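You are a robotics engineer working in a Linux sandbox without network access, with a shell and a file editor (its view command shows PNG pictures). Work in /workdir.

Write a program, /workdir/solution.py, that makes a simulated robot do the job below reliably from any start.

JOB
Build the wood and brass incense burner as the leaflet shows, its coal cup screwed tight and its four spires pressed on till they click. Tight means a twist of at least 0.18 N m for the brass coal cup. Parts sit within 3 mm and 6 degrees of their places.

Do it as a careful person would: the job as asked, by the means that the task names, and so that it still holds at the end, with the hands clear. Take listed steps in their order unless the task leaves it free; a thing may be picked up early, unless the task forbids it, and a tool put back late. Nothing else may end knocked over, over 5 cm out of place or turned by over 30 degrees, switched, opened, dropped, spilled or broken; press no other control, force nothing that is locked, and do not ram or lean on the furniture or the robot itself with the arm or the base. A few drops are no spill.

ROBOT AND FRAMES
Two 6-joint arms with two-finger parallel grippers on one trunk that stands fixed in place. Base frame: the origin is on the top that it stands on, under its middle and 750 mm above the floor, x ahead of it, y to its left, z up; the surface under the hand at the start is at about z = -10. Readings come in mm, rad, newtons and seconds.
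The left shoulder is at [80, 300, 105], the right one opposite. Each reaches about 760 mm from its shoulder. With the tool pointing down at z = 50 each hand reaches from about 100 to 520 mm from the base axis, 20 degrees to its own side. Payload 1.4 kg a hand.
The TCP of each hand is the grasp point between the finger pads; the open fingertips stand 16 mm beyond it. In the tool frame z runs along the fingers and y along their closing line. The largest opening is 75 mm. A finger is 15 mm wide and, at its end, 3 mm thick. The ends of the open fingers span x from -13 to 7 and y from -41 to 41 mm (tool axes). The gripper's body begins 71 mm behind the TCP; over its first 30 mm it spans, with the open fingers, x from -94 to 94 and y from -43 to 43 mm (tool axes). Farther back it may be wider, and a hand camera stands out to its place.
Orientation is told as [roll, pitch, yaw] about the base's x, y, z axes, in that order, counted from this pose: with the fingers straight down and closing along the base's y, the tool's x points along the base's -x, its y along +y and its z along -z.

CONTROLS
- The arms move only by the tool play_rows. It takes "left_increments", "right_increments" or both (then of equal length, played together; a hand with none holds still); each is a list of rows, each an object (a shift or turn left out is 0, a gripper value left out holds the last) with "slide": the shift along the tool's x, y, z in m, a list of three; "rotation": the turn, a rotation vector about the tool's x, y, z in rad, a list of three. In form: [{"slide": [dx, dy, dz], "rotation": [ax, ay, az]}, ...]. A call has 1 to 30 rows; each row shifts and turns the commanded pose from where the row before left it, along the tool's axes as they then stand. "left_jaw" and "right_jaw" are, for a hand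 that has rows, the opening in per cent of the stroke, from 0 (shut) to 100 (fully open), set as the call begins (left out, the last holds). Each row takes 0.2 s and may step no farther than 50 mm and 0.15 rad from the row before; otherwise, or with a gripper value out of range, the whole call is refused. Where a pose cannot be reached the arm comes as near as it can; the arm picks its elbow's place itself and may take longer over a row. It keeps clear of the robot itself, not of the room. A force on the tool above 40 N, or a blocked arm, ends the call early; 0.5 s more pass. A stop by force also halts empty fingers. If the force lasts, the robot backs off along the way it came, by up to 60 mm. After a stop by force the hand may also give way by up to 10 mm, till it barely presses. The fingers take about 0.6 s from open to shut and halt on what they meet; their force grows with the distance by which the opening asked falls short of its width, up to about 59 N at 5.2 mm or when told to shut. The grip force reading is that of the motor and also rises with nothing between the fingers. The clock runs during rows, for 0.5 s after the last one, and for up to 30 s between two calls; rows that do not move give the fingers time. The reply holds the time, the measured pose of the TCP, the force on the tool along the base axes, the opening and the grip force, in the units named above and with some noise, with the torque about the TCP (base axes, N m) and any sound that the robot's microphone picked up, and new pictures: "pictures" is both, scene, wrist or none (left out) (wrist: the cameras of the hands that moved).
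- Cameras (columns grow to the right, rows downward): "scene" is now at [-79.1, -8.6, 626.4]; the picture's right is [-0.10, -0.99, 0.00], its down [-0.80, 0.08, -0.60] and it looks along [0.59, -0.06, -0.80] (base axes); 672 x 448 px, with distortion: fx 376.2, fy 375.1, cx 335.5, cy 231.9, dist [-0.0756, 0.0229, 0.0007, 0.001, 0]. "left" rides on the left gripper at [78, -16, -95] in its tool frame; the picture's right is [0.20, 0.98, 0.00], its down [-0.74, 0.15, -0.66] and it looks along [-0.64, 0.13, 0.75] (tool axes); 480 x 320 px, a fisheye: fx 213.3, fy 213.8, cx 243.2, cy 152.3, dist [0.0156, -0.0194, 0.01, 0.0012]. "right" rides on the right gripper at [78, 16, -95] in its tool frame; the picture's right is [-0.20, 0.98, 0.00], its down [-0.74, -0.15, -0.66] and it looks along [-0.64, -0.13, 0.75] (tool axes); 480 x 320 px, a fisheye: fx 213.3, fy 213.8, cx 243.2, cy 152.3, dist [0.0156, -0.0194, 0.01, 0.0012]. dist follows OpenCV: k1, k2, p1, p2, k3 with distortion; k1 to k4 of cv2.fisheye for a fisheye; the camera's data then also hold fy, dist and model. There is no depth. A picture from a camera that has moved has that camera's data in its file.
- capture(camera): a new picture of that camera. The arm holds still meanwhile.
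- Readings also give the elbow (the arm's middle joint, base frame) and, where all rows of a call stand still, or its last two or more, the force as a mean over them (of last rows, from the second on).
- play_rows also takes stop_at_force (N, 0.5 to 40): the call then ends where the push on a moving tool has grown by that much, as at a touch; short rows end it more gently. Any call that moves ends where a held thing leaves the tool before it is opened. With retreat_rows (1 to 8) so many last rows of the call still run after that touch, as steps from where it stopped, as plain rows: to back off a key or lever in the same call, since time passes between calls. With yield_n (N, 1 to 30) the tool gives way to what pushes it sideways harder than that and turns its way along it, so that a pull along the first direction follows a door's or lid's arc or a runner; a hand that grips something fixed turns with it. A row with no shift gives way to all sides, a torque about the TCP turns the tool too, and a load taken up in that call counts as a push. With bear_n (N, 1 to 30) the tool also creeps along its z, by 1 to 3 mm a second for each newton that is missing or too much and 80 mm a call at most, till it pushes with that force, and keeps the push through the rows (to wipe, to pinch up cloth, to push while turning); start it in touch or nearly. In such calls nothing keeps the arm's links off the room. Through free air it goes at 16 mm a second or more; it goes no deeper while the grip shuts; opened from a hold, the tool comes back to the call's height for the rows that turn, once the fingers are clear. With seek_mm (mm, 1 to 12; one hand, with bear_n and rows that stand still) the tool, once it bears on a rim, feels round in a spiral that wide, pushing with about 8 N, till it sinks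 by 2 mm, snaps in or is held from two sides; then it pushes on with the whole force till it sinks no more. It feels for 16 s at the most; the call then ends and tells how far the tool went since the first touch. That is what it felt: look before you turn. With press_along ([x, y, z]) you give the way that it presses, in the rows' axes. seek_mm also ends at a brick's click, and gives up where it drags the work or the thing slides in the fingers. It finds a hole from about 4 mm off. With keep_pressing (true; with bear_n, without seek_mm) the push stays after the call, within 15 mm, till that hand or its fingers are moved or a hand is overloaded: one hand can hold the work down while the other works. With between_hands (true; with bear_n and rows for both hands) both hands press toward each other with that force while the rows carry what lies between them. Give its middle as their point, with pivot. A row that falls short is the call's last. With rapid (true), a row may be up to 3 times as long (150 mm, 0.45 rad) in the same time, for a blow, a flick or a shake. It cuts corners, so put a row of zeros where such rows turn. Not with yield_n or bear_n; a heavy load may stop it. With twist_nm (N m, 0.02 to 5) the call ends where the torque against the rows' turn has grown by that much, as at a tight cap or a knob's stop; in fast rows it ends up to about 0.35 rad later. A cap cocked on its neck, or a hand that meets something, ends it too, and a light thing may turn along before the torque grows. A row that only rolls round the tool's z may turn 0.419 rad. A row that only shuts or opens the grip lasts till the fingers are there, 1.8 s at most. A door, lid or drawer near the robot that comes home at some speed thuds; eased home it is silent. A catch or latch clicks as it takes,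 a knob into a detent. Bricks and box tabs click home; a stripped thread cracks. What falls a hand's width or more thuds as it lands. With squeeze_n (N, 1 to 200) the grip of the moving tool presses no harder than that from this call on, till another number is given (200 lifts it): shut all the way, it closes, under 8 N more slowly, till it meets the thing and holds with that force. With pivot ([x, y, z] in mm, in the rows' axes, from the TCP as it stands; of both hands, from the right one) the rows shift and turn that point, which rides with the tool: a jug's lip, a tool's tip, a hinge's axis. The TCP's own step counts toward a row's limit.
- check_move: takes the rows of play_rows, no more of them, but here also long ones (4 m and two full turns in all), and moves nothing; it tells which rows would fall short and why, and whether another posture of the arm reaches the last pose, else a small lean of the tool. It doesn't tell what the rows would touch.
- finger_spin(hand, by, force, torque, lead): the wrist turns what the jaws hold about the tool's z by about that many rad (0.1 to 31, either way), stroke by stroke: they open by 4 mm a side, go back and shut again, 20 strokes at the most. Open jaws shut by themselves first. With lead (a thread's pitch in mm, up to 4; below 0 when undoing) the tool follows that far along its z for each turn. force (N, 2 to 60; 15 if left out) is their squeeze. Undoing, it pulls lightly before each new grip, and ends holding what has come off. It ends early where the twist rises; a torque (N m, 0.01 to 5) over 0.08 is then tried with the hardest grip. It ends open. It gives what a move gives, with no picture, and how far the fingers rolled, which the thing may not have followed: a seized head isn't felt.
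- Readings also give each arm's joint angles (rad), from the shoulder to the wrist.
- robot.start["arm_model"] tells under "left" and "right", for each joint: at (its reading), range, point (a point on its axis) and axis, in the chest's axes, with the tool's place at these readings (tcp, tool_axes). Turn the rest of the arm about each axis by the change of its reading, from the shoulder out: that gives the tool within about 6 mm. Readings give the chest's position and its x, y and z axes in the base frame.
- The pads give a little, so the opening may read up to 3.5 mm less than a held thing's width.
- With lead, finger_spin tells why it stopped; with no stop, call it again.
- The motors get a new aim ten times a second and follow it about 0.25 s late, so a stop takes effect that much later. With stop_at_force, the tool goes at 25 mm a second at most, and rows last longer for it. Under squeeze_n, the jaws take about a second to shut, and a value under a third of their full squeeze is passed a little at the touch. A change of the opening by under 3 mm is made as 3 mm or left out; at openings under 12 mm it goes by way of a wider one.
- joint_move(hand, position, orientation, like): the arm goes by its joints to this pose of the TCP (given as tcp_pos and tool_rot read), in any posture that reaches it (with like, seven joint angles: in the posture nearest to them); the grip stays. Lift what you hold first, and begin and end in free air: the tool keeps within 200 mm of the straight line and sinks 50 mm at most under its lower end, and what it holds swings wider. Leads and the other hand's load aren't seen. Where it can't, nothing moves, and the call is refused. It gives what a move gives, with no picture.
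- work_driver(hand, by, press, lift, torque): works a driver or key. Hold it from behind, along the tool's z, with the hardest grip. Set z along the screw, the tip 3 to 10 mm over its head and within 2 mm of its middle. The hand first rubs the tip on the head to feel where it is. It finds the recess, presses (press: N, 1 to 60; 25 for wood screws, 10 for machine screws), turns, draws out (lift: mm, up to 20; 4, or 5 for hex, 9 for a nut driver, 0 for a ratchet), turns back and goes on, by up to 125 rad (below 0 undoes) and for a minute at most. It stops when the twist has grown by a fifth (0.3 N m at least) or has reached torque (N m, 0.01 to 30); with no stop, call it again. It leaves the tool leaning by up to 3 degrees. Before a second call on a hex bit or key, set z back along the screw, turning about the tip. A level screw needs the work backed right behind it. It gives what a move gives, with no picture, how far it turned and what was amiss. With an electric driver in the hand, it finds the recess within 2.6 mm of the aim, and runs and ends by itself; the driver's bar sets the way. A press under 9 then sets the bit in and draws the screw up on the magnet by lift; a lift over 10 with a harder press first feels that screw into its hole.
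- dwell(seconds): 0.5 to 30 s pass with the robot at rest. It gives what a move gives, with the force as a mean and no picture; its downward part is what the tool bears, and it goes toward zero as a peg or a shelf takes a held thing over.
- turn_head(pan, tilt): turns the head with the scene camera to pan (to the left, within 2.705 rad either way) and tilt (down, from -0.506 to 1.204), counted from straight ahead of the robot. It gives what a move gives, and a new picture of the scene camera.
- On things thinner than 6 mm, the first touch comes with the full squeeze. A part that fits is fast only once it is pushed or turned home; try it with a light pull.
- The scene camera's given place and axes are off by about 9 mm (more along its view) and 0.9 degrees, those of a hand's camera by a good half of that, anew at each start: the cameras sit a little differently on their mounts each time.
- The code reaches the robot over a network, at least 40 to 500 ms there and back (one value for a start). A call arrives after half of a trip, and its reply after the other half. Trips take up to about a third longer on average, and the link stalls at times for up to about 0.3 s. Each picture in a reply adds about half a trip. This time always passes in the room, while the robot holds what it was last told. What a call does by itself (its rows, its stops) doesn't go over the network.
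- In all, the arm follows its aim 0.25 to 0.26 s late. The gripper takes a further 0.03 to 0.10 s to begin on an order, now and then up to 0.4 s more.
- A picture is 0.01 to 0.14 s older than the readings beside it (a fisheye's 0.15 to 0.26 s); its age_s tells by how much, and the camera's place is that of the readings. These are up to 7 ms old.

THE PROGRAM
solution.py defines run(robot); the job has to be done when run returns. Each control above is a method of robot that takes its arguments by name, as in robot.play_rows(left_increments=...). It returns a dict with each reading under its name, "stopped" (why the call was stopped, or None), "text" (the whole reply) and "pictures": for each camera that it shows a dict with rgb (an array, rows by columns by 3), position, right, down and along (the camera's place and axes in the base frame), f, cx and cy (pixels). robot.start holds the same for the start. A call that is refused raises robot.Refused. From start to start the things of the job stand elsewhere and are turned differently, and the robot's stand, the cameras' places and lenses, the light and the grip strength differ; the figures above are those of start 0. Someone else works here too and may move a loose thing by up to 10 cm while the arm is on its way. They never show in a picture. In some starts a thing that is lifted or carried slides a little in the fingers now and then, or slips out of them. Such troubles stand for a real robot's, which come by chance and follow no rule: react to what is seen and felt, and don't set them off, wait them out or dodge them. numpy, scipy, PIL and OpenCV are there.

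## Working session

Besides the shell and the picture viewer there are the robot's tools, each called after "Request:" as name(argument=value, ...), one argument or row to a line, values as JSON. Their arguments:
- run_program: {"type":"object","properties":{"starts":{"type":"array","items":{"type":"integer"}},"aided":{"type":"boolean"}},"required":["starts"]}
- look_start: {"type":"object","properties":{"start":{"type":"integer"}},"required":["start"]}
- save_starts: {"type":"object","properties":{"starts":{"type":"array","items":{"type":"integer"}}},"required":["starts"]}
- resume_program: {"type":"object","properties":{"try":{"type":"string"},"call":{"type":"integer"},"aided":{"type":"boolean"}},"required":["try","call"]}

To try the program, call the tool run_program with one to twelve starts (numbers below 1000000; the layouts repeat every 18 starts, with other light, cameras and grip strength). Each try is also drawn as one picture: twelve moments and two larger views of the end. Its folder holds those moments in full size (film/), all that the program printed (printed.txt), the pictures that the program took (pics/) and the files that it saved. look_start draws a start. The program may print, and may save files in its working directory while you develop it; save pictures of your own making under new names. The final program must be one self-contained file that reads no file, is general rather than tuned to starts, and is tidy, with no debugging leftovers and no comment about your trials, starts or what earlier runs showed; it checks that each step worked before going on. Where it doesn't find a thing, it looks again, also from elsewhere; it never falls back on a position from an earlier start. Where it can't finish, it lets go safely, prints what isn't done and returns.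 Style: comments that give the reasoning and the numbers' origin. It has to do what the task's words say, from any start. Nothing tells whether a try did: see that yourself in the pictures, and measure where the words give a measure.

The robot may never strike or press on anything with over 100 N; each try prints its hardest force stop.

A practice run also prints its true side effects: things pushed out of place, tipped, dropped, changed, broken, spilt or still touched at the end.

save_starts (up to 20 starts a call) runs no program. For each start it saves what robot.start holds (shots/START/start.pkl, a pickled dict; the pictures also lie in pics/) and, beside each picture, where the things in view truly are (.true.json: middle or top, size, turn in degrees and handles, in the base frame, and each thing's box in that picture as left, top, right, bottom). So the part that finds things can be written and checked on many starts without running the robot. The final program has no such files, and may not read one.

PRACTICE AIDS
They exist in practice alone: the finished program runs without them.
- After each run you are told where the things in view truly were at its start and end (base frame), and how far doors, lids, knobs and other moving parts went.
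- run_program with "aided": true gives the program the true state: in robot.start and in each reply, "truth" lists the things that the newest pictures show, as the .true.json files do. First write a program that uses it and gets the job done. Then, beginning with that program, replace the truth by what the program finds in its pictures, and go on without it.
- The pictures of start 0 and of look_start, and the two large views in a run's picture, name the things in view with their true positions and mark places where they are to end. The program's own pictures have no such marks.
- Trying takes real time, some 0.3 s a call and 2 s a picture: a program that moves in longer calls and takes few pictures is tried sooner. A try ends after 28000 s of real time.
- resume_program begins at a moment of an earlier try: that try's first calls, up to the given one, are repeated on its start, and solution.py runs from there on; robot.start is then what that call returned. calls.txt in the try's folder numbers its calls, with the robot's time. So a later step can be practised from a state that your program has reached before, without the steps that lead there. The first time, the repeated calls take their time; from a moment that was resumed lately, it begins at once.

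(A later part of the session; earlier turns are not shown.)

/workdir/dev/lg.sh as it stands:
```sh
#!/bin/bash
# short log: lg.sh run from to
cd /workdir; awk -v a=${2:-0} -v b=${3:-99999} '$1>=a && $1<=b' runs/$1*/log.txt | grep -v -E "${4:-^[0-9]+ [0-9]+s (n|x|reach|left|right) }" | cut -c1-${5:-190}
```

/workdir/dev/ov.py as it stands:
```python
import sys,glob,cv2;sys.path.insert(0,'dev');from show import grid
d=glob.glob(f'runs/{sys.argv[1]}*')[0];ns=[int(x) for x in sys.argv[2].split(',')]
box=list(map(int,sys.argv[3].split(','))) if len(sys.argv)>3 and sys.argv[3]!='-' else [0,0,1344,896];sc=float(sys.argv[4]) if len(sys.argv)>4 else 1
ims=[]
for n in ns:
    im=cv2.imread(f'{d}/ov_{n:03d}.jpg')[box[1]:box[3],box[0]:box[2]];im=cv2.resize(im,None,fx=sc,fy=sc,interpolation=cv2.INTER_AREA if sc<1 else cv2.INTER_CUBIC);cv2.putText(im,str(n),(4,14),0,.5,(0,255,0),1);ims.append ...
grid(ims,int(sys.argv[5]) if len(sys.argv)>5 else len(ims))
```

```bash
cd /workdir && dev/lg.sh 079_start133 150 282 | head -70; cat dev/wrap.py
```

```text
150 302s   pic55 r: foot+82(0.5,0.1) pilla1+93(0.1,0.2) spind+77(0.2,-0.4)
153 305s lower off [ 0.2 0.3 15.4] [ 0.1 -0.1 0. ] push [ 0.1 0. -0.6] tz -49 20 F [-0.4 0.3 -0.6] w 16.6 sd [0.7 0.7 0.6 0.4 0.4 4.2]
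158 311s lowered None off [-0.3 0.2 0.4] [ 0. -0. -0.] push [-0. -0. 0.] tz 51 20 F [-1.4 1.2 -0.6] w 16.6
159 311s   pic56 r: foot+75(0.1,0.2) spind+65(0.1,0.0) pilla1+89(0.0,0.1)
159 311s upright? [-0. -0. 0.5] 0.05 sd [0.4 0.4 0.5 0.4 0.5 4.2] push [-0. -0. 0.] true [(79.0, 1)]
160 313s TRUE pill(324,-464,78 y-170 t0)
162 315s   pic57 r: foot+77(1.1,0.1) pilla1+78(0.4,0.3) spind+80(0.1,-0.4)
162 315s sits pilla1 True [-0.3 -0.5 -0.3] 0.42
163 315s   pic58 r: foot+77(0.0,0.1) pilla1+80(0.0,0.2) spind+80(0.0,-0.3)
163 315s ADVANCE pillar
163 315s plan pilla2 right 0.4 None 0.77
166 324s   pic59 r: holde-10 pilla2+64(0.8,0.2) pilla3-3 pilla0-1
168 326s   pic60 r: holde-16 pilla2+66(0.5,0.3) pilla3-10 pilla0-15
170 328s   pic61 r: pilla2+56(0.5,0.0) holde-20 pilla3-8 pilla0-4
173 333s grasp right pilla2 tilt 23.78 push [ 0.1 -0.1 -0.2] tz -7 -40 F [ 0.2 -0.1 -0.4] w 16.6
175 335s   pic62 r: pilla2+89(0.4,-0.0)
175 335s place right pilla2 
176 343s TRUE pill(347,-408,106 y-110 t1)
179 344s   pic63 r: foot+74(0.4,0.4) pilla2+94(0.1,0.2) pilla1+94(0.2,-0.2) spind+63(0.1,-0.1)
180 344s   pic64 s: foot+86(0.2,-0.0) pilla2+93(0.5,-0.3) spind+86(0.0,-0.0)
182 346s   pic65 r: foot+72(0.1,0.1) pilla2+93(0.1,0.2) spind+60(0.1,-0.0) pilla1+95(0.0,0.1)
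187 351s lower off [ 0.1 0.2 15.4] [ 0. -0.2 -0. ] push [-0.3 -0. 0.5] tz 49 0 F [-1.8 2.1 -2. ] w 16.6 sd [1.1 0.8 0.7 0.3 0.5 5.2]
193 359s lowered None off [-0. 0.8 0. ] [ 0.1 0.1 -0. ] push [ 0. -0.1 -0.6] tz 9 30 F [-2.3 1.6 -1.4] w 16.6
194 359s   pic66 r: foot+75(0.1,0.0) spind+58(0.1,-0.1) pilla2+92(0.1,0.1) pilla1+96(0.3,-0.5)
194 359s upright? [-0.2 -0.2 -0.2] 0.47 sd [0.5 0.2 0.4 0.2 0.5 5.2] push [ 0. -0.1 -0.6] true [(78.0, 0)]
195 361s TRUE pill(347,-409,78 y-111 t0)
197 363s   pic67 r: foot+78(0.7,0.4) pilla2+92(0.3,0.3) spind+64(0.1,-0.1) pilla1+95(0.1,0.1)
197 363s sits pilla2 True [-0.3 -0.3 -0.5] 0.61
198 363s   pic68 r: foot+81(0.0,0.1) pilla2+92(0.0,0.1) spind+67(0.0,-0.1) pilla1+95(0.0,0.1)
198 363s ADVANCE pillar
198 363s plan pilla0 right 0.28 None 0.26
201 371s   pic69 r: pilla3-8 pilla0-13 spire3+86(3.4,0.4) holde-28 spire2+88(6.9,1.3)
201 371s MISHAP the pillar is not where it was
201 371s DISENGAGE
203 374s   pic70 r:
204 374s   pic71 s: foot+96(0.2,0.1) spind+90(0.1,0.0) pilla2+95(0.4,-0.6) pilla1+95(0.2,0.0)
205 374s   pic72 r: pilla3-2 spire3+76(0.3,0.8) holde-23 spire2+78(0.3,0.3)
206 374s   pic73 s: head+90(0.0,0.0) foot+95(0.0,0.1) holde-21 cup+75(0.0,0.0) pilla3+50(22.4,14.9) dome+98(2.3,-0.8) pilla2+94(0.1,-0.2) spind+90(0.0,0.0) pilla1+95(0.1,0.0) spire1+98(0.0,0
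206 374s hover [288.9 110. 60. ]
212 394s   pic74 l: holde-21 pilla3-14
212 394s hover [ 308.6 -420.8 81.9]
219 415s   pic75 r: foot+76(0.5,0.4) pilla1+0(0.2,-0.2) pilla2+0(0.1,0.1) spind+69(0.2,0.1) pilla0-13 pilla0-17
223 430s   pic76 s:
224 430s   pic77 s: foot+92(0.0,0.1) head+90(0.0,0.0) holde-29 cup+81(0.0,0.0) spind+90(0.0,0.0) pilla2+95(0.1,0.1) pilla3-38 pilla1+96(0.1,0.1) spire0+100(0.0,0.0) spire1+100(0.0,0.0) spire
225 433s   pic78 s:
226 433s   pic79 s: head+90(0.0,0.1) holde-27 pilla3-26 spire1+95(0.0,0.0) cup+84(0.0,0.0) spire3+100(0.0,0.0)
227 436s   pic80 s:
228 436s   pic81 s: foot+85(0.0,0.1) head+85(0.0,0.0) holde-21 cup+70(0.0,0.0) pilla3-40 spind+81(0.0,0.0) pilla2+95(0.0,0.0) pilla1+95(0.0,0.0) spire1+98(0.0,0.0) spire0+100(0.0,0.0)
231 444s   pic82 s:
232 444s   pic83 s: head+91(0.0,0.1) holde-26 pilla3-24 spire1+98(0.0,0.0) cup+91(0.0,0.0) spire3+100(0.0,0.0)
235 452s   pic84 s:
236 452s   pic85 s: head+90(0.0,0.1) holde-27 pilla3-44 spire1+98(0.0,0.0) cup+87(0.0,0.0) spire3+100(0.0,0.0)
241 463s   pic86 s:
242 463s   pic87 s: head+84(0.0,0.0) foot+86(0.0,0.1) holde-23 pilla3-40 spind+86(0.0,0.0) pilla2+95(0.0,0.0) cup+73(0.0,0.0) pilla1+96(0.0,0.0) spire1+98(0.0,0.0) spire0+100(0.0,0.0) dome+9
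245 472s   pic88 s:
246 472s   pic89 s: foot+89(0.0,0.1) head+92(0.0,0.0) holde-18 cup+75(0.0,0.0) pilla3-35 spind+81(0.0,0.0) pilla2+94(0.0,0.0) pilla1+95(0.0,0.0) spire1+98(0.0,0.0) spire0+100(0.0,0.0)
246 472s hover [250, 0, 60]
251 483s   pic90 l: holde-17 pilla3-11
251 483s hover [450, 130, 60]
254 489s   pic91 l: pilla3-10 holde-7
254 489s hover [250, 280, 60]
258 504s   pic92 l: pilla0+64(0.6,-0.6)
258 504s adopt pilla0 [200.4 -38.4 8.8] 90 True
259 507s   pic93 s:
259 507s ADVANCE pillar
259 507s plan pilla3 right 0.28 None 0.26
265 523s   pic94 r: pilla3-11 holde-3 spire3+64(2.5,-0.1)
265 523s MISHAP the pillar is not where it was
265 523s DISENGAGE
267 525s   pic95 r:
# ---------------- development wrapper
import pickle,traceback,os,sys,time
np.set_printoptions(precision=1,suppress=True,linewidth=250)
NAMES={'incense burner foot':(FOOT,75.3),'turned pillar':(PILLAR,43),'red middle spindle':(SPINDLE,32),'incense burner head':(HEAD,28.2),'pierced brass dome':(DOME,25),'brass coal cup':(CUP,27),'brass corner spire':(SPIRE,16.5),'pillar holder':(HOLDER,10),'leaflet':(LEAFLET,132.5),'tin of brass polish':(TIN,14)}
def truepose(t): return pose(t['centre'],turn(Z,t['yaw']*DEG)@turn(Y,t['tilt']*DEG))@pose([0,0,-NAMES[t['name']][1]])
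class D: n=0;t=0;pic=None;np_=0;job=None;im=None;line='';depth=0;rec=[]
def flush():
    if D.im is not None:
        os.makedirs('ov',exist_ok=True);im=np.ascontiguousarray(D.im[::-1,::-1]) if D.fish else D.im
        cv2.imwrite(f'ov_{D.np_:03d}.jpg',im,[1,88]);D.im=None
    if D.line: print(D.line,file=open('log.txt','a'));D.line=''
def say(*a):
    flush();print(f'{D.n} {D.t:.0f}s',*[' '.join(str(round(x,2) if isinstance(x,float) else x).split()) for x in a],file=open('log.txt','a'))
D.T={};D.mis=0
def watch(T):
    T=T['things'] if isinstance(T,dict) else T;o=[]
    for t in T:
        if t['name'] not in NAMES: continue
        c=np.array(t['centre']);L=D.T.setdefault(t['name'],[]);k=NAMES[t['name']][0]
        if D.job and any(h.held and h.held.kind is k and norm(h.held.middle-c)<30 for h in D.job.hands): continue
        sq=k in(FOOT,HEAD,HOLDER,LEAFLET)
        if not any(norm(c-u['centre'])<3 and abs(t['tilt']-u['tilt'])<3 and(not sq or abs(t['yaw']-u['yaw'])<4) for u in(L if k in(PILLAR,SPIRE) else L[-1:])):
            if L and D.n>16: o.append(f"{k.name.split()[-1][:4]}({c[0]:.0f},{c[1]:.0f},{c[2]:.0f} y{t['yaw']:.0f} t{t['tilt']})")
            L.append(t)
    if o: say('TRUE',*o)
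class Spy:
    def __init__(s,robot): s.r=robot;s.start=robot.start;s.Refused=robot.Refused;D.rec.append(('start',{},robot.start))
    def __getattr__(s,name):
        def f(**kw):
            r=getattr(s.r,name)(**kw);D.n+=1;D.t=r.get('time_s',D.t);D.rec.append((name,kw,r))
            odd={k:r[k] for k in r if r[k] is not None and('reach' in k or 'sound' in k or k=='stopped' or k not in s.start and 'mean' not in k and 'allow' not in k and k not in('taken','truth','stops so far'))}
            if odd: say('  !!',odd)
            if r.get('truth'): watch(r['truth']);D.last=r['truth']
            for cam,p in r.get('pictures',{}).items():
                flush();D.np_+=1;D.fish=cam!='scene';D.line=f'{D.n} {D.t:.0f}s   pic{D.np_} {cam[0]}:'
                D.im=cv2.resize((255*(p['rgb'][...,::-1]/255.)**.7).astype(np.uint8),None,fx=2,fy=2,interpolation=cv2.INTER_CUBIC)
            return r
        return f
def hook(cls,name,before=None,after=None):
    if not hasattr(cls,name): return
    old=getattr(cls,name)
    def new(*a,**k):
        c=before(*a,**k) if before else None
        r=old(*a,**k)
        if after: after(c,r,*a,**k)
        return r
    setattr(cls,name,new)
def nm(t): return t.kind.name.split()[-1][:5]+(str(D.job.all(t.kind).index(t)) if t.kind in(PILLAR,SPIRE) else '')
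def a_see(c,r,w,view,cam,th,*a,**k):
    F=cam.sees(th);o=Outline(view,[(th.kind.shape,F)]+w.scene(cam,[th]));q=o.quality(F) if o.plain.sum() else 0
    D.fits[-1].update(result=r,end=F);m=th.kind.body.middle;d=apply(F,m)-apply(c[0],m);al=d@unit(apply(F,m))
    if r is not None: D.line+=f" {nm(th)}{'+' if r else '?' if r is None else '-'}{q*100:.0f}"+(f"({np.sqrt(max(0,d@d-al*al)):.1f},{al:.1f})" if r else '')
    if D.im is not None:
        for p in o.project(F)[0]:
            x,y=np.round(p*2+.5).astype(int);D.im[y,x]=(0,255,0) if r else (255,0,255)
D.fits=[]
def b_see(w,view,cam,th,*a,**k):
    sh={id(k.shape):i for i,k in enumerate(KINDS)};sh.update({id(fingers(h.opening)):float(h.opening) for h in w.hands})
    D.fits.append(dict(pic=D.np_,n=D.n,kind=KINDS.index(th.kind),held=any(h.held is th for h in w.hands),start=cam.sees(th),spread=w.belief.spread(cam,th),slack=w.belief.slopes(cam,th)@w.belief.slack(w.belief.chain(cam,th)-view.confirmed)@w.belief.slopes(cam,th).T,table=th.parent is w.table,fitted=th.fitted,
        scene=[(sh.get(id(s)) if id(s) in sh else (s.bodies[0].middles,s.bodies[0].radii),f) for s,f in w.scene(cam,[th])]))
    D.loos=False;return cam.sees(th),
hook(World,'see',b_see,a_see)
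hook(Frame,'loosen',lambda *a:setattr(D,'loos',True))
def stat(h,seat=None):
    p=h.push();s=f'push {p[:3]} tz {p[5]:.0f} {h.load[5]:.0f} F {-h.load[:3]} w {h.opening}'
    if seat is not None: m=motion(seat,h.held.pose if h.held else h.tool.pose@inverse(D.hold));s=f'off {m[:3]} {m[3:]/DEG} '+s
    return s
D.seat=None;D.hold=pose()
hook(Hand,'nudge',None,lambda c,r,h,*a,**k:D.seat is not None and say('    n',stat(h,D.seat)))
hook(Hand,'exert',None,lambda c,r,h,*a,**k:D.seat is not None and say('    x',a[2:],stat(h,D.seat)))
hook(Hand,'reach',lambda *a,**k:D.n,lambda c,r,h,tool,point=(0,0,8),*a,**k:say('   reach',D.n-c,apply(tool,point)-apply(h.tool.pose,point),'push',h.push()[:3]))
def sd(w,a,b): return np.sqrt(w.belief.spread(a,b).diagonal())/np.r_[1,1,1,DEG,DEG,DEG]
def b_lower(w,h,goal,seat,*a,**k): D.seat=goal.base.pose@seat;say('  lower',stat(h,D.seat),'sd',sd(w,goal.base,h.held))
hook(Job,'lower',b_lower,lambda c,r,w,h,*a,**k:say('  lowered',r,stat(h,D.seat)))
hook(Job,'let_go',lambda *a,**k:setattr(D,'seat',None))
D.scr=False
hook(Job,'screw',lambda *a:(setattr(D,'seat',None),setattr(D,'scr',True)))
hook(Job,'let_go',lambda *a:setattr(D,'scr',False))
hook(Hand,'exert',None,lambda c,r,h,t,p,f:D.scr and print(f'{f:.0f}:{h.load[5]:.0f},{-h.push()[5]:.0f}',end=' ' if f else '\n',file=open('screw.txt','a')))
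hook(Job,'press',lambda w,h,t,s:(setattr(D,'seat',t.pose),setattr(D,'hold',s)))
hook(Job,'grasp',None,lambda c,r,w,h,t,*a,**k:say('  grasp',h.name,nm(t),'tilt',180-lean(t.local)/DEG,stat(h)))
hook(Job,'sits',None,lambda c,r,w,t,b,s,*a,**k:t.parent is b and norm((inverse(s)@b.sees(t))[:2,3])<20 and say('  sits',nm(t),r,(inverse(s)@b.sees(t))[:3,3],float(lean(b.sees(t))/DEG)))
def b_ch(w,h,*a):
    return D.str
def a_ch(c,r,w,h,*a):
    if c: o=inverse(c[1])@c[0].sees(h.held);say('  upright?',o[:3,3],float(lean(o)/DEG),'sd',sd(w,c[0],h.held),'push',h.push()[:3],'true',[(t['centre'][2],t['tilt']) for t in D.last if 'pillar' in t['name'] and norm(h.held.middle-t['centre'])<25])
D.str=None;D.last=[]
hook(Job,'straighten',lambda w,h,b,s,o:setattr(D,'str',(b,s)),lambda *a:setattr(D,'str',None))
hook(Job,'check_hold',b_ch,a_ch)
hook(Job,'advance',lambda w,k:(say('ADVANCE',k.name),save(w)))
hook(Job,'disengage',lambda w:(setattr(D,'seat',None),say('DISENGAGE'),save(w,'dis')))
hook(Job,'place',lambda w,h,g:say('  place',h.name,nm(h.held),'table' if g.base is w.table else ''))
hook(Search,'adopt',None,lambda c,r,s,t,f:say('  adopt',nm(t),apply(f,t.kind.body.middle),int(lean(f)/DEG),t.known))
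hook(Job,'shove',lambda w,t:say('  !! shove',nm(t),t.middle))
hook(Survey,'hover',lambda w,p,*a:say('  hover',p))
_plan=plan
def plan(w,t,g):
    t0=time.time();r=_plan(w,t,g);say("  plan",r.thing and nm(r.thing),r.hand and r.hand.name,float(r.cost),None if r.goal in(g,None) else r.goal.seats[0,:3,3],time.time()-t0);return r
_mi=Mishap.__init__
def _m(s,*a):
    _mi(s,*a);say('MISHAP',*a);D.mis+=1
    if D.mis==25: raise Failure('dev cap')
_print=print
def print(*a,**k):
    if not str(a[0]).startswith('Taking it'): _print(*a,**k)
Mishap.__init__=_m
KINDS=[k for k,_ in NAMES.values()]
def save(w,at=None):
    fr=w.belief.frames;ix=lambda f:None if f is None else fr.index(f)
    S=dict(at=at,cov=w.belief.cov,frames=[(ix(f.parent),KINDS.index(f.kind) if isinstance(f,Thing) else None,{k:v for k,v in vars(f).items() if k not in('belief','parent','kind','arm')}) for f in fr],
      setbacks=w.setbacks,daring=w.daring,origins=[h.origin and (ix(h.origin.base),h.origin.seats[:1]) for h in w.hands],hands=[(h.command,h.adrift,ix(h.held)) for h in w.hands],n=D.n)
    pickle.dump(S,open(f'ck_{D.n}.pkl','wb'))
def load(w,path):
    S=pickle.load(open(path,'rb'));fr=w.belief.frames
    for f,(p,k,v) in zip(fr,S['frames']): f.parent=None if p is None else fr[p];vars(f).update(v)
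    w.belief.cov=S['cov'];w.setbacks=S['setbacks'];D.n=S['n']
    for h,(c,l,t) in zip(w.hands,S['hands']): h.command,h.adrift,h.held=c,l,None if t is None else fr[t]
    w.daring=S.get('daring',0)
    for h,o in zip(w.hands,S.get('origins',[None]*2)):
        if h.held: h.origin=Goal(h.held.kind,fr[o[0]],o[1]) if o else Goal(h.held.kind,w.table,[pose()])
    return S['at']
def run(robot):
    now=robot.start;CK='/workdir/runs/CK';t0=time.process_time()
    if now['time_s']>0: robot.start=pickle.load(open(os.path.dirname(CK)+'/start.pkl','rb'))
    pickle.dump(robot.start,open('start.pkl','wb'))
    w=D.job=Job(Spy(robot));w.reply=now
    try:
        for h in w.hands: h.hear(now)
        if now['time_s']>0:
            w.take_stock=lambda:None
            if load(w,CK)=='dis':
                with contextlib.suppress(Mishap): w.disengage()
        try: w.build();print('BUILT')
        except Failure as e: print('FAILURE',e);say('FAILURE',e)
        w.withdraw()
    except Exception as e:
        say(traceback.format_exc());print(traceback.format_exc()[-500:])
    say('END cpu',time.process_time()-t0);pickle.dump(D.rec,open('rec.pkl','wb'));pickle.dump(D.fits,open('fits.pkl','wb'))
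    for h in w.hands: say(h.name,h.linkage.errors/DEG,motion(pose(h.base),h.linkage.parent.local)[:3],h.tool.local[:3,3])
```

```bash
cd /workdir && dev/lg.sh 079_start125 0 75 | grep -v adopt | head -42; echo; dev/lg.sh 079_start133 0 145 | grep -E "pic|TRUE|plan|adopt hol|hover" | grep -E "holde|TRUE|plan|hover" | head -40
```

```text
7 15s   pic1 s:
8 15s   pic2 s: leafl+94(3.6,1.9)
9 17s   pic3 s:
10 17s   pic4 s: head+83(1.5,3.1)
11 24s   pic5 s:
12 24s   pic6 s:
13 27s   pic7 s:
14 27s   pic8 s: polis+89(2.3,0.4)
15 29s   pic9 s:
15 29s hover [ 293.7 -212.6 111.4]
18 35s   pic10 l: foot+92(86.7,7.6)
18 35s hover [ 270.5 -221.3 112.6]
23 50s   pic11 r: foot-9
23 50s hover [ 370.6 -397. 109.6]
26 62s   pic12 r: head+85(12.3,4.7)
26 62s ADVANCE spindle
26 62s plan spind right 0.11 None 0.1
29 69s   pic13 r: spind+73(10.8,1.3)
31 71s   pic14 r: spind+75(0.5,0.2)
33 73s   pic15 r: spind+75(1.4,1.1)
38 79s grasp right spind tilt 30.35 push [-0.3 -0.3 0.9] tz -20 10 F [-0.8 0.7 -0.8] w 24.9
40 81s   pic16 r: spind+68(0.8,0.4)
40 81s place right spind 
41 85s TRUE spin(282,-216,194 y-25 t1)
43 86s   pic17 r: foot-6 spind+85(0.0,0.4)
44 86s   pic18 s: foot-13 spind+95(2.3,0.6)
44 86s MISHAP the foot is not where it was
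44 86s DISENGAGE
45 86s   pic19 r: spind+83(0.0,0.2)
46 86s   pic20 r: head+84(8.0,0.5) spind+84(0.0,0.1)
47 86s   pic21 s: head+89(3.8,-2.1) holde+87(2.6,3.1) pilla1+93(0.6,0.4) pilla3+92(1.0,1.1) pilla2+82(0.5,0.2) pilla0+95(0.9,0.9) dome+98(0.1,0.3) spind+93(1.1,0.0) spire0+100(0.2,0.1) cup+9
48 91s   pic22 s:
48 91s ADVANCE spindle
48 91s place right spind 
49 94s TRUE spin(210,-238,191 y-61 t0)
50 94s   pic23 r: foot+95(5.5,-0.0) spind+75(0.0,-0.0)
51 94s   pic24 s: foot+86(0.3,0.9) spind+85(1.1,0.3)
53 96s   pic25 r: foot+99(0.7,-0.3) spind+74(0.0,-0.0)
56 98s lower off [ -0.4 -0. 100.8] [-0.1 0.2 -0.1] push [ 0.2 0.1 -0.3] tz 56 -10 F [1.4 0.7 0.1] w 24.9 sd [1. 1.1 1.3 0.4 0.3 8. ]
68 113s lowered None off [-0.4 -1.9 0.1] [-0.1 -0. 0.3] push [ 1.2 0.1 -4.5] tz -2 10 F [ 0.2 0.4 -1.1] w 24.8
69 114s TRUE spin(206,-241,82 y-61 t1)
72 117s   pic26 r: foot+93(1.2,0.4) spind+89(0.8,-0.3)

10 18s adopt holde [229.1 51.6 10. ] 0 True
15 29s hover [ 306.4 -415.5 111.8]
15 29s hover [ 300.8 -152. 108.9]
18 35s hover [ 304.2 -419.1 111.9]
23 50s hover [ 298.8 -155.5 109. ]
28 57s   pic14 s: foot+88(3.7,-1.2) head+86(1.9,3.7) holde+69(0.2,0.3) cup+67(0.2,-0.1) spind+100(1.6,0.4) pilla1+86(0.4,-0.1) pilla2+97(0.1,-0.1) pilla0+93(0.4,0.3) pilla3+90(0.3,0.2) spire
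32 66s   pic16 s: foot+92(0.2,0.9) head+89(0.1,0.3) holde+96(0.1,-0.1) cup+70(0.1,0.0) spind+99(0.4,0.1) pilla3+93(0.2,-0.1) pilla1+93(0.1,-0.1) pilla0+93(0.2,-0.1) pilla2+83(0.1,-0.1) spire
34 69s   pic18 s: head+90(0.6,0.0) holde+99(0.1,0.0) spind+100(0.3,0.0) pilla1+93(0.1,-0.1) pilla3+91(0.0,0.0) pilla2+90(0.0,0.1) pilla0+90(0.0,0.0) spire1+95(0.1,0.0) spire3+100(0.0,-0.0) c
36 73s   pic20 s: foot+88(0.1,0.2) head+81(0.1,0.1) holde+73(2.2,-0.2) cup+73(0.3,-0.1) pilla1+87(2.3,0.0) pilla3+97(2.1,-0.0) pilla2+84(2.1,-0.1) spind+98(0.0,0.0) pilla0+95(2.0,-0.0) spire
40 80s   pic22 s: head+89(0.1,0.3) holde+91(0.7,0.2) pilla1+81(0.1,0.3) spind+100(0.1,0.0) pilla2+86(0.1,0.2) pilla3+85(0.1,0.6) pilla0+82(0.1,0.6) spire1+92(0.0,0.0) spire3+100(0.0,0.0) spi
44 89s   pic24 s: head+89(0.0,0.3) holde+95(0.3,0.1) spind+100(0.1,0.0) pilla1+88(0.1,0.2) pilla2+91(0.0,0.0) pilla3+88(0.0,0.2) pilla0+91(0.0,0.0) spire1+95(0.0,0.0) spire3+99(0.0,0.0) spir
50 100s   pic26 s: head+80(0.0,0.1) foot+88(0.0,0.2) holde+84(0.0,0.0) spind+100(0.0,0.0) pilla1+91(0.0,0.0) pilla2+91(0.1,0.3) pilla3+98(0.1,0.2) pilla0+94(0.0,0.2) cup+74(0.0,0.0) spire1+9
54 108s   pic28 s: foot+91(0.0,0.2) head+91(0.0,0.1) holde+84(0.1,-0.0) cup+74(0.1,0.0) spind+100(0.0,0.0) pilla1+90(0.0,0.0) pilla2+88(0.0,0.1) pilla3+96(0.0,0.1) pilla0+91(0.0,0.1) spire1+
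54 108s hover [250, 0, 60]
59 119s   pic29 l: holde+99(3.9,-0.2) pilla1+56(0.3,0.7) pilla0+74(0.8,1.4) spind+93(1.8,0.3) pilla2+97(0.5,0.8) pilla3+91(0.6,0.8) spire1+85(0.4,-0.4)
59 119s hover [450, 130, 60]
62 124s   pic30 l: pilla3+98(10.3,0.6) pilla2+99(0.5,0.7) holde+100(0.9,-2.4) spire3+96(1.3,-1.1) spire2+100(0.1,0.1)
62 124s hover [250, 280, 60]
66 134s hover [430, 450, 60]
69 141s hover [220, 560, 60]
73 151s hover [0, 520, 60]
75 154s hover [80, 130, 60]
82 176s   pic35 r: holde+94(9.1,-3.0) pilla1+86(1.1,2.4) pilla0+88(0.3,-0.5) pilla2+89(0.1,0.1)
82 176s hover [450, -130, 60]
85 186s hover [250, -280, 60]
89 201s hover [430, -450, 60]
94 217s plan spind right 0.12 None 0.15
97 223s   pic40 r: head+89(1.8,0.9) spind+70(0.9,-0.1) holde+94(0.7,0.7) cup-24 pilla1+100(1.0,-0.9) pilla2+90(0.6,-0.4)
99 226s   pic41 r: head+79(0.7,0.6) spind+69(0.2,0.1) holde+94(0.7,0.6) cup-22 pilla2+85(0.3,-0.2) pilla1+96(0.0,-0.0)
101 228s   pic42 r: head+65(0.4,0.3) spind+67(0.1,-0.0) cup+51(1.0,0.2) holde+87(0.1,0.0) pilla2+75(0.3,-0.2) pilla1+100(0.0,0.0)
105 241s TRUE spin(305,-424,188 y134 t1)
126 262s TRUE spin(308,-425,78 y134 t1)
130 266s plan pilla1 right 0.42 None 0.61
133 274s   pic49 r: pilla2+73(37.1,35.8) pilla1+93(8.2,8.7) pilla3-4 pilla0-1 holde-21
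135 277s   pic50 r: pilla2+83(3.2,-0.4) pilla1+87(0.5,-0.0) holde-25 pilla3-5 pilla0-21
137 280s   pic51 r: pilla2+76(0.3,-0.4) pilla1+87(0.1,0.1) holde-27 pilla3-3 pilla0-9
143 295s TRUE pill(384,-252,197 y-129 t6)
144 298s TRUE pill(324,-465,104 y-170 t1)
```

```bash
cd /workdir && python3 dev/ov.py 079_start133 49,42 - 0.8 2 && dev/lg.sh 079_start133 101 134 | cut -c1-150
```

```text
101 228s   pic42 r: head+65(0.4,0.3) spind+67(0.1,-0.0) cup+51(1.0,0.2) holde+87(0.1,0.0) pilla2+75(0.3,-0.2) pilla1+100(0.0,0.0)
102 231s grasp right spind tilt 30.14 push [ 0.2 0.4 -1.4] tz 21 0 F [ 0.1 -0.9 -1.1] w 23.2
104 233s   pic43 r: spind+60(0.3,0.1)
104 233s place right spind 
105 241s TRUE spin(305,-424,188 y134 t1)
107 241s   pic44 r: foot+93(3.9,0.1) spind+71(0.1,0.1)
108 241s   pic45 s: foot+90(0.0,0.1) spind+87(0.6,0.3)
110 243s   pic46 r: foot+93(0.2,0.2) spind+70(0.0,0.0)
112 245s lower off [ 0. -0.2 101. ] [0.2 0.1 0.3] push [ 0. -0. -0.2] tz -42 -20 F [-0.3 0.5 1.6] w 23.2 sd [ 0.7 0.9 0.8 0.4 0.3 11.3]
125 261s lowered None off [0.4 2. 0.3] [ 0.1 0. -0.2] push [ 0.6 -0.3 -3.2] tz 7 0 F [-0.7 0.2 -4.3] w 23.2
126 262s TRUE spin(308,-425,78 y134 t1)
129 266s   pic47 r: foot+91(0.3,-0.2) spind+67(0.6,-0.0)
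129 266s sits spind True [ 0.5 -0.4 -0.3] 0.4
130 266s   pic48 r: foot+91(0.0,-0.1) spind+67(0.1,0.1)
130 266s ADVANCE pillar
130 266s plan pilla1 right 0.42 None 0.61
133 274s   pic49 r: pilla2+73(37.1,35.8) pilla1+93(8.2,8.7) pilla3-4 pilla0-1 holde-21
```

View /workdir/v/a.png

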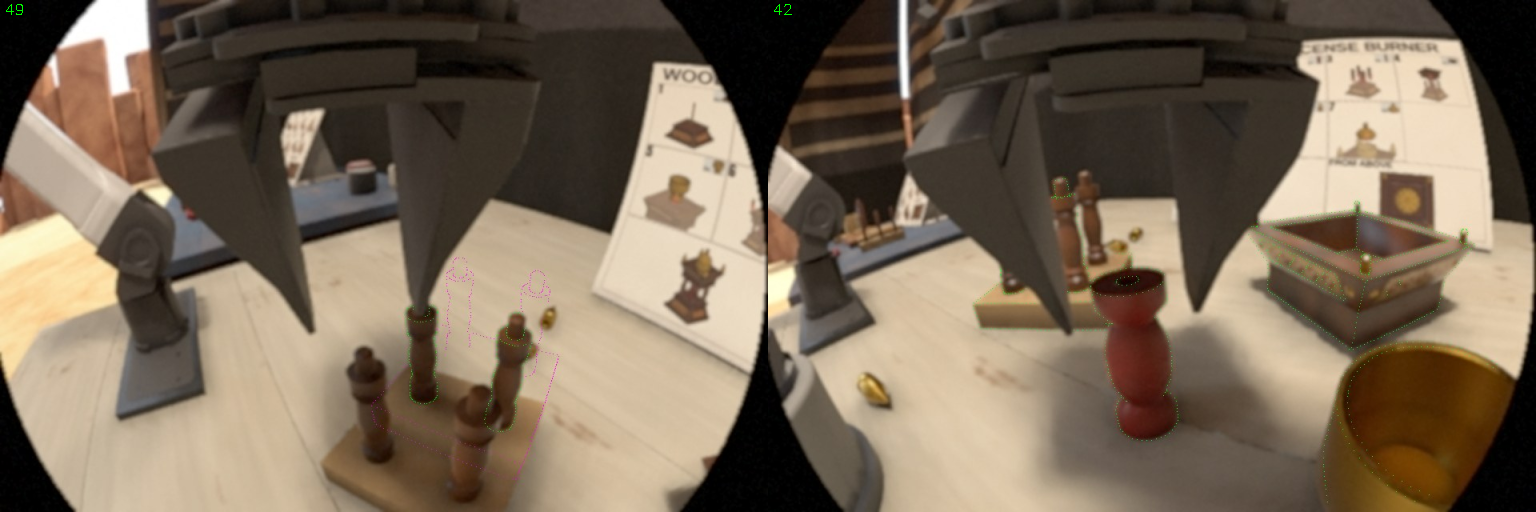

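```bash
cd /workdir && cat src/d_vision.py dev/fitlib.py
```

```text
# --------------------------------------------------------------------------------------
# Vision: the edges that the shapes should show are matched with those in a picture.
# --------------------------------------------------------------------------------------

class View:
    """A picture with its lens, in colours relative to the lit table."""

    def __init__(self, picture):
        self.focal = np.array([picture['f'], picture.get('fy', picture['f'])])
        self.centre = np.array([picture['cx'], picture['cy']])
        self.fisheye = picture.get('model') == 'fisheye'
        self.dist = np.array(picture.get('dist', np.zeros(5)), float)
        axes = np.array([picture['right'], picture['down'], picture['along']]).T
        self.given = pose(picture['position'], rot(rotvec(axes)))
        rgb = picture['rgb'].astype(np.float32)
        self.size = np.array(rgb.shape[1::-1])
        # The pale table is the largest bright area below the horizon, so it serves as white.
        grid = np.mgrid[:self.size[0]:6, :self.size[1]:6].reshape(2, -1).T
        fall = self.rays(grid) @ self.given[2, :3]
        low = rgb[tuple(grid[fall <= max(-0.2, np.percentile(fall, 20))].T[::-1])]
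        self.white = np.median(low[low.sum(1) >= 0.7 * np.percentile(low.sum(1), 95)], 0)
        self.colour = cv2.GaussianBlur(rgb / np.maximum(self.white, 1), (0, 0), 0.7)
        self.confirmed = set()  # the frames that it has shown to be where they are believed

    def pixels(self, points):
        """Where points, given in the camera's axes, appear."""
        x, y, z = np.moveaxis(points, -1, 0)
        k = self.dist
        if self.fisheye:
            r = np.maximum(np.hypot(x, y), 1e-9)
            a = np.arctan2(r, z)
            scale = a * np.polyval([*k[3::-1], 1], a * a) / r
            return np.stack([x * scale, y * scale], -1) * self.focal + self.centre
        z = np.maximum(z, 0.5 * np.hypot(x, y))  # the polynomial fails far outside the picture
        x, y = x / z, y / z
        r2 = x * x + y * y
        scale = np.polyval([k[4], k[1], k[0], 1], r2)
        return np.stack([x * scale + 2 * k[2] * x * y + k[3] * (r2 + 2 * x * x),
                         y * scale + 2 * k[3] * x * y + k[2] * (r2 + 2 * y * y)],
                        -1) * self.focal + self.centre

    def rays(self, pixels):
        """Unit directions, in the camera's axes, of an array of pixels."""
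        flat = (np.asarray(pixels, float) - self.centre) / self.focal
        if not self.fisheye and len(flat):
            flat = cv2.undistortPoints(flat.reshape(-1, 1, 2), np.eye(3), self.dist)[:, 0]
            return unit(np.c_[flat, np.ones(len(flat))])
        a = bent = np.maximum(norm(flat), 1e-9)
        for _ in range(4):
            a = bent / np.polyval([*self.dist[3::-1], 1], np.minimum(a * a, 2.5))
        return np.c_[flat * (np.sin(a) / bent)[:, None], np.cos(a)]

    def shows(self, pixels, border=3):
        inside = ((pixels > border) & (pixels < self.size - 1 - border)).all(-1)
        if self.fisheye:  # its picture is a disc as wide as the frame
            inside &= norm(pixels - self.centre) < self.size[0] / 2 - 8 - border
        return inside

    def sample(self, pixels):
        where = np.moveaxis(pixels, -1, 0)[::-1]
        return np.stack([ndimage.map_coordinates(self.colour[..., c], where, order=1, mode='nearest')
                         for c in range(3)], -1)


def trace(scene, rays):
    """Depth, material and number of the first thing on each ray.

    A scene is a list of (shape, pose in the camera's frame)."""
    depth = np.full(len(rays), np.inf)
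    material, owner = np.full(len(rays), TABLE), np.full(len(rays), -1)
    for number, (shape, frame) in enumerate(scene):
        eye, local = inverse(frame)[:3, 3], rays @ frame[:3, :3]
        for body in shape.bodies:
            reach = body.trace(eye, local)
            first = reach < depth
            depth[first], material[first], owner[first] = reach[first], body.material, number
    return depth, material, owner


class Outline:
    """The visible edges of the first thing of a scene, with the colour step expected at each."""

    def __init__(self, view, scene):
        self.view = view
        shape, frame = scene[0]
        eye = inverse(frame)[:3, 3]
        # A mark is of no use if it looks thin, or is seen so flatly that the varnish outshines it.
        self.points, self.along, middles = np.split(shape.marks[:, :9], 3, axis=1)
        pixel, across = self.project(frame)
        broad = ((view.pixels(apply(frame, middles)) - pixel) * across).sum(1) > 1.8
        normals = unit(np.cross(self.along, middles - self.points))
        marks = shape.marks[broad & ((normals * unit(eye - middles)).sum(1) > 0.3)]
        found = [(marks[:, :3], marks[:, 3:6])] + [body.edges(eye) for body in shape.bodies]
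        self.points, self.along = map(np.vstack, zip(*found))
        pixel, across = self.project(frame)
        # Blur makes edge points less than two pixels apart say the same.
        cells = np.c_[pixel // 2, np.round(across), norm(apply(frame, self.points)) // 8]
        chosen = np.unique(cells, axis=0, return_index=True)[1]
        chosen = chosen[view.shows(pixel[chosen])]
        # Rays just beside an edge tell whether it is hidden and what lies on its two sides.
        # Those further out tell whether another edge is so near that blur would merge them.
        beside = pixel[chosen] + np.array([-0.3, 0.3, -2.0, 2.0])[:, None, None] * across[chosen]
        depth, material, owner = (a.reshape(4, len(chosen)) for a
                                  in trace(scene, view.rays(beside.reshape(-1, 2))))
        keep = ((depth[:2].max(0) > norm(apply(frame, self.points[chosen])) - 1)
                & (owner[:2] == 0).any(0) & (material[:2] == material[2:]).all(0))
        marked = chosen < len(marks)
        material[:2, marked] = marks[chosen[marked], 9:].T
        self.points, self.along = self.points[chosen[keep]], self.along[chosen[keep]]
        sides, own = material[:2, keep], owner[:2, keep] == 0
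        self.outward = 1.0 * own[0] - own[1]
        # Other edges show only by their shading, which also decides if wood is the darker side.
        # Brass beside wood mirrors it.
        self.wooden = (sides == WOOD).any(0)
        self.plain = (sides[0] != sides[1]) & ~(self.wooden & np.isin(sides, (FINGER, RED, BRASS)).any(0))
        if shape.bodies[0].material == BRASS:  # broad, steep flanks fade into what they mirror
            flare = (self.points[:, :2] * self.along[:, :2]).sum(1) * self.along[:, 2]
            self.plain &= (flare < -0.1) | (self.along[:, 2] == 0) | (norm(self.points[:, :2]) < 12)
        # Behind an edge with nothing known there lies the pale table or the dark room.
        self.open = 1.0 * (sides[1] == TABLE) - (sides[0] == TABLE)
        steps = np.diff(COLOURS[[sides, np.where(sides == TABLE, ROOM, sides)]], axis=1)[:, 0]
        # Brass mirrors light and dark, so only its hue counts.
        self.steps = unit(steps - steps.mean(2, keepdims=True) * (sides == BRASS).any(0)[:, None])

    def project(self, frame):
        pixel = self.view.pixels(apply(frame, self.points))
        along = unit(self.view.pixels(apply(frame, self.points + 0.05 * self.along)) - pixel)
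        return pixel, along[:, ::-1] * [1, -1]

    def flow(self, frame):
        """How the edge points' pixels change with a small motion of the thing: n x 2 x 6."""
        pixels = [self.view.pixels(apply(nudged(frame, step), self.points))
                  for step in 1e-4 * np.eye(7, 6)]
        return np.stack(pixels[:6] - pixels[6], -1) / 1e-4

    def slide(self, frame, spread):
        """The shift in the picture that fits best, given its covariance."""
        pixel, across = self.project(frame)
        reach = int(min(3.5 * np.sqrt(spread.diagonal().max()), 60)) + 1
        smooth = np.pad(cv2.GaussianBlur(self.view.colour, (0, 0), 1.2),
                        [(reach + 4, reach + 4)] * 2 + [(0, 0)], 'edge')
        dx, dy = (cv2.Sobel(smooth, -1, *d) / 8 for d in ((1, 0), (0, 1)))
        dark = smooth[..., 1] < DARK
        chosen = np.flatnonzero(self.plain)
        shifts = np.mgrid[-reach:reach + 1, -reach:reach + 1].T
        score = np.zeros(shifts.shape[:2])
        for i in chosen[::1 + len(chosen) // 120]:
            here, behind = (np.s_[v:v + 2 * reach + 1, u:u + 2 * reach + 1] for u, v in
                            np.round([pixel[i], pixel[i] + 3 * self.open[i] * across[i]]).astype(int) + 4)
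            step = np.where(dark[behind][..., None], self.steps[1][i], self.steps[0][i])
            gx, gy = (dx[here] * step).sum(2), (dy[here] * step).sum(2)
            size = np.maximum(gx * across[i, 0] + gy * across[i, 1]
                              - abs(gx * across[i, 1] - gy * across[i, 0]), 0)
            score += size / (size + 0.04)
        score *= 1 - ((shifts @ inverse(spread)) * shifts).sum(2) / 50
        return shifts.reshape(-1, 2)[score.argmax()]

    def match(self, frame, reach):
        """Find each edge in the picture within reach pixels of where the pose puts it."""
        pixel, self.across = self.project(frame)
        offsets = np.arange(-reach - 3, reach + 3.1, 0.5)
        colours = self.view.sample(pixel[:, None] + offsets[:, None] * self.across[:, None])
        slope = (colours[:, 7:-3] - colours[:, 3:-7]) / 2
        dark = np.where(self.open[:, None] > 0, colours[:, 10:, 1], colours[:, :-10, 1]) < DARK
        step = np.where(dark[..., None], self.steps[1][:, None], self.steps[0][:, None])
        plain = self.plain[:, None] & ~(dark & (self.wooden & (self.open != 0))[:, None])
        size = np.where(plain, (slope * step).sum(2), norm(slope))
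        size = np.maximum(size - 0.008, 0)  # grain gives slopes of about this much a pixel
        before, here, after = size[:, :-2], size[:, 1:-1], size[:, 2:]
        offsets = offsets[6:-6]
        peaks = here / (here + 0.05) * ((here >= before) & (here > after))
        best = (np.arange(len(pixel)), (peaks * np.exp(-0.5 * (offsets / reach) ** 2)).argmax(1))
        bend = np.minimum(before[best] - 2 * here[best] + after[best], -1e-6)
        offset = offsets[best[1]] + np.clip(0.25 * (before[best] - after[best]) / bend, -0.3, 0.3)
        self.found = pixel + offset[:, None] * self.across
        self.strength, self.trust = peaks[best], np.where(plain[:, 1:-1][best], 1, 0.5)

    def misses(self, frame):
        """How far the matched edges lie from where a pose puts them, in pixels."""
        return ((self.view.pixels(apply(frame, self.points)) - self.found) * self.across).sum(1)

    def quality(self, frame):
        """The share of the edges, above all the plain ones, that lie where they belong."""
        self.match(frame, 2)
        met = (abs(self.misses(frame)) < 1) & (self.strength > 0.25 * self.trust)
        return float(np.average(met, weights=self.trust ** 2))


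class Fit:
    """The pose in which the first thing of a scene has its edges on those of the picture.

    The spread is the covariance of its pose, as a small motion: first before, then after.
    Count is how many of the scene's first things move as one."""

    def __init__(self, view, scene, spread, count=1):
        start = scene[0][1]
        self.start, self.prior = start, spread
        self.frame, self.spread, self.quality = start, spread, 0.0
        self.outline = Outline(view, scene)
        if not self.visible():
            return
        flow = self.outline.flow(start)
        doubt = float(np.einsum('npi,ij,npj->n', flow, spread, flow).mean()) ** 0.5  # in pixels
        if doubt > 1.5 and self.outline.plain.mean() > 0.25:
            mean = flow.mean(0)
            wander = mean @ spread @ mean.T + np.eye(2)
            shift = self.outline.slide(start, wander)
            self.frame = nudged(start, spread @ mean.T @ inverse(wander) @ shift)
        for reach in (9, 6) * (doubt > 12) + (6, 4) * (doubt > 4) + (3, 2, 2):
            moved = [(shape, self.frame @ inverse(start) @ frame) for shape, frame in scene[:count]]
            self.outline = Outline(view, moved + scene[count:])
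            if not self.visible():
                return
            self.outline.match(self.frame, reach)
            self.settle(reach / 4)
        self.quality = self.outline.quality(self.frame)

    def visible(self):
        return np.where(self.outline.plain, 1, 0.25).sum() >= 12

    def shift(self):
        return motion(self.start, self.frame)

    def surprise(self):
        """The square of how many standard deviations the fit lies from where it began."""
        return self.shift() @ inverse(self.prior) @ self.shift()

    def evidence(self, spread):
        """The log likelihood of the edges found, but for a constant, had this been the spread."""
        pull = inverse(self.spread) @ self.shift()
        known = inverse(self.spread) - inverse(self.prior) + inverse(spread)
        return (pull @ inverse(known) @ pull - np.linalg.slogdet(known @ spread)[1]) / 2

    def settle(self, tolerance):
        """Least squares that let stray edges go. A seventh unknown is how much blur and
        glare swell the whole outline (0.2 px); an edge point counts as good to 0.45 px."""
        outline = self.outline
        slopes = np.c_[np.einsum('np,npi->ni', outline.across, outline.flow(self.frame)),
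                       outline.outward]
        weights = outline.trust * (outline.strength / 0.45) ** 2
        prior, swell = np.eye(7) / 0.2 ** 2, 0.0
        prior[:6, :6] = inverse(self.prior)
        for _ in range(4):
            misses = outline.misses(self.frame) + swell * outline.outward
            weighted = slopes.T * weights / (1 + (misses / tolerance) ** 2) ** 2
            after = inverse(weighted @ slopes + prior)
            step = -after @ (weighted @ misses + prior @ np.r_[self.shift(), swell])
            self.frame, swell = nudged(self.frame, step[:6]), swell + step[6]
        self.spread = after[:6, :6]


exec(open('dev/off.py').read())
KINDS=[k for k,_ in NAMES.values()]
class Run:
    def __init__(s,run):
        s.d=glob.glob(f'runs/{run}*')[0];s.rec=pickle.load(open(s.d+'/rec.pkl','rb'));s.fits=pickle.load(open(s.d+'/fits.pkl','rb'))
        s.pics=[None]+[p for n,k,r in s.rec[1:] for p in r.get('pictures',{}).values()];s.v={}
    def view(s,n):
        if n not in s.v: s.v={n:View(s.pics[n])}
        return s.v[n]
    def inputs(s,f):
        k=KINDS[f['kind']]
        scene=[(k.shape,f['start'])]+[(KINDS[a].shape if isinstance(a,int) else fingers(a) if isinstance(a,float) else Shape([Balls(*a)]),b) for a,b in f['scene']]
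        m=k.body.middle;noise=variances(0.15,0.25);noise[:3,:3]+=np.outer(*[0.003*(inverse(f['start'])[:3,3]-m)]*2)
        return s.view(f['pic']),scene,f['spread']+restated(noise,pose(m))
U=np.r_[1,1,1,DEG,DEG,DEG]
def draw(view,scene,frame,box=None,S=3,label=''):
    im=cv2.resize((255*np.clip(view.colour[...,::-1],0,1)**.6).astype(np.uint8),None,fx=S,fy=S,interpolation=cv2.INTER_CUBIC)
    o=Outline(view,[(scene[0][0],frame)]+scene[1:]);p=o.project(frame)[0]
    q=o.quality(frame) if len(p) else 0
    if len(p):
      met=(abs(o.misses(frame))<1)&(o.strength>.25*o.trust)
      for (x,y),m,t in zip(p*S+(S-1)/2,met,o.trust): cv2.circle(im,(int(round(x)),int(round(y))),1 if t>.7 else 0,(0,255,0) if m else (255,0,255),-1)
    if box is None: box=np.r_[np.maximum(p.min(0)-12,0),p.max(0)+12].astype(int) if len(p) else [0,0,50,50]
    im=im[box[1]*S:box[3]*S,box[0]*S:box[2]*S]
    im=np.ascontiguousarray(im[::-1,::-1] if view.fisheye else im);cv2.putText(im,f'{label} {q:.2f}',(2,12),0,.45,(255,255,0));return im
def sheet(ims,W=1500,name='v/a.png'):
    rows=[[]]
    for im in ims:
        if sum(i.shape[1]+2 for i in rows[-1])+im.shape[1]>W and rows[-1]: rows.append([])
        rows[-1].append(im[:,:W])
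    out=np.zeros((sum(max(i.shape[0] for i in r)+2 for r in rows),min(W,max(sum(i.shape[1]+2 for i in r) for r in rows)),3),np.uint8);y=0
    for r in rows:
        x=0
        for i in r: out[y:y+i.shape[0],x:x+i.shape[1]]=i;x+=i.shape[1]+2
        y+=max(i.shape[0] for i in r)+2
    cv2.imwrite(name,out)
from scipy.spatial import cKDTree
def dims(make,p0,data,free,rounds=3,sig=1.5):
    """data: list of [view,F,others]"""
    p=dict(p0)
    for rd in range(rounds):
        sh=make(p);H=np.eye(len(free))/sig**2;g=np.array([(p[k]-p0[k])/sig**2 for k in free])
        alts=[make({**p,k:p[k]+0.02}) for k in free];ss=[]
        for d in data:
            view=d[0];f=Fit(view,[(sh,d[1])]+d[2],variances(1.,1.));F=d[1]=f.frame;o=f.outline
            if f.quality==0: continue
            e=o.misses(F);w=o.trust*o.strength**2/(1+(e/0.9)**2)**2;ss.append(f.quality)
            J=np.einsum('np,npi->ni',o.across,o.flow(F));K=[]
            for a in alts:
                E=[b.edges(inverse(F)[:3,3]) for b in a.bodies]
                P=np.vstack([a.marks[:,:3]]+[x[0] for x in E]);A=np.vstack([a.marks[:,3:6]]+[x[1] for x in E])
                dd,j=cKDTree(np.c_[P,A*5]).query(np.c_[o.points,o.along*5])
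                Q=P[j]+A[j]*((o.points-P[j])*A[j]).sum(1)[:,None]
                k=((view.pixels(apply(F,Q))-o.found)*o.across).sum(1)-e
                K.append(np.where(norm(Q-o.points)<0.1,k/0.02,0))
            K=np.array(K).T
            A=J.T@(J*w[:,None])+np.diag(1/np.array([10,10,10,.05,.05,.05])**2);Bm=J.T@(K*w[:,None])
            H+=K.T@(K*w[:,None])-Bm.T@np.linalg.solve(A,Bm);g+=K.T@(w*e)-Bm.T@np.linalg.solve(A,J.T@(w*e))
        x=-np.linalg.solve(H,g)
        for k,v in zip(free,x):p[k]+=v
    sd=np.sqrt(np.diag(np.linalg.inv(H)))*0.5
    print(' '.join(f'{k}={p[k]:.2f}±{s:.2f}' for k,s in zip(free,sd)),np.round(ss,2))
    return p
```

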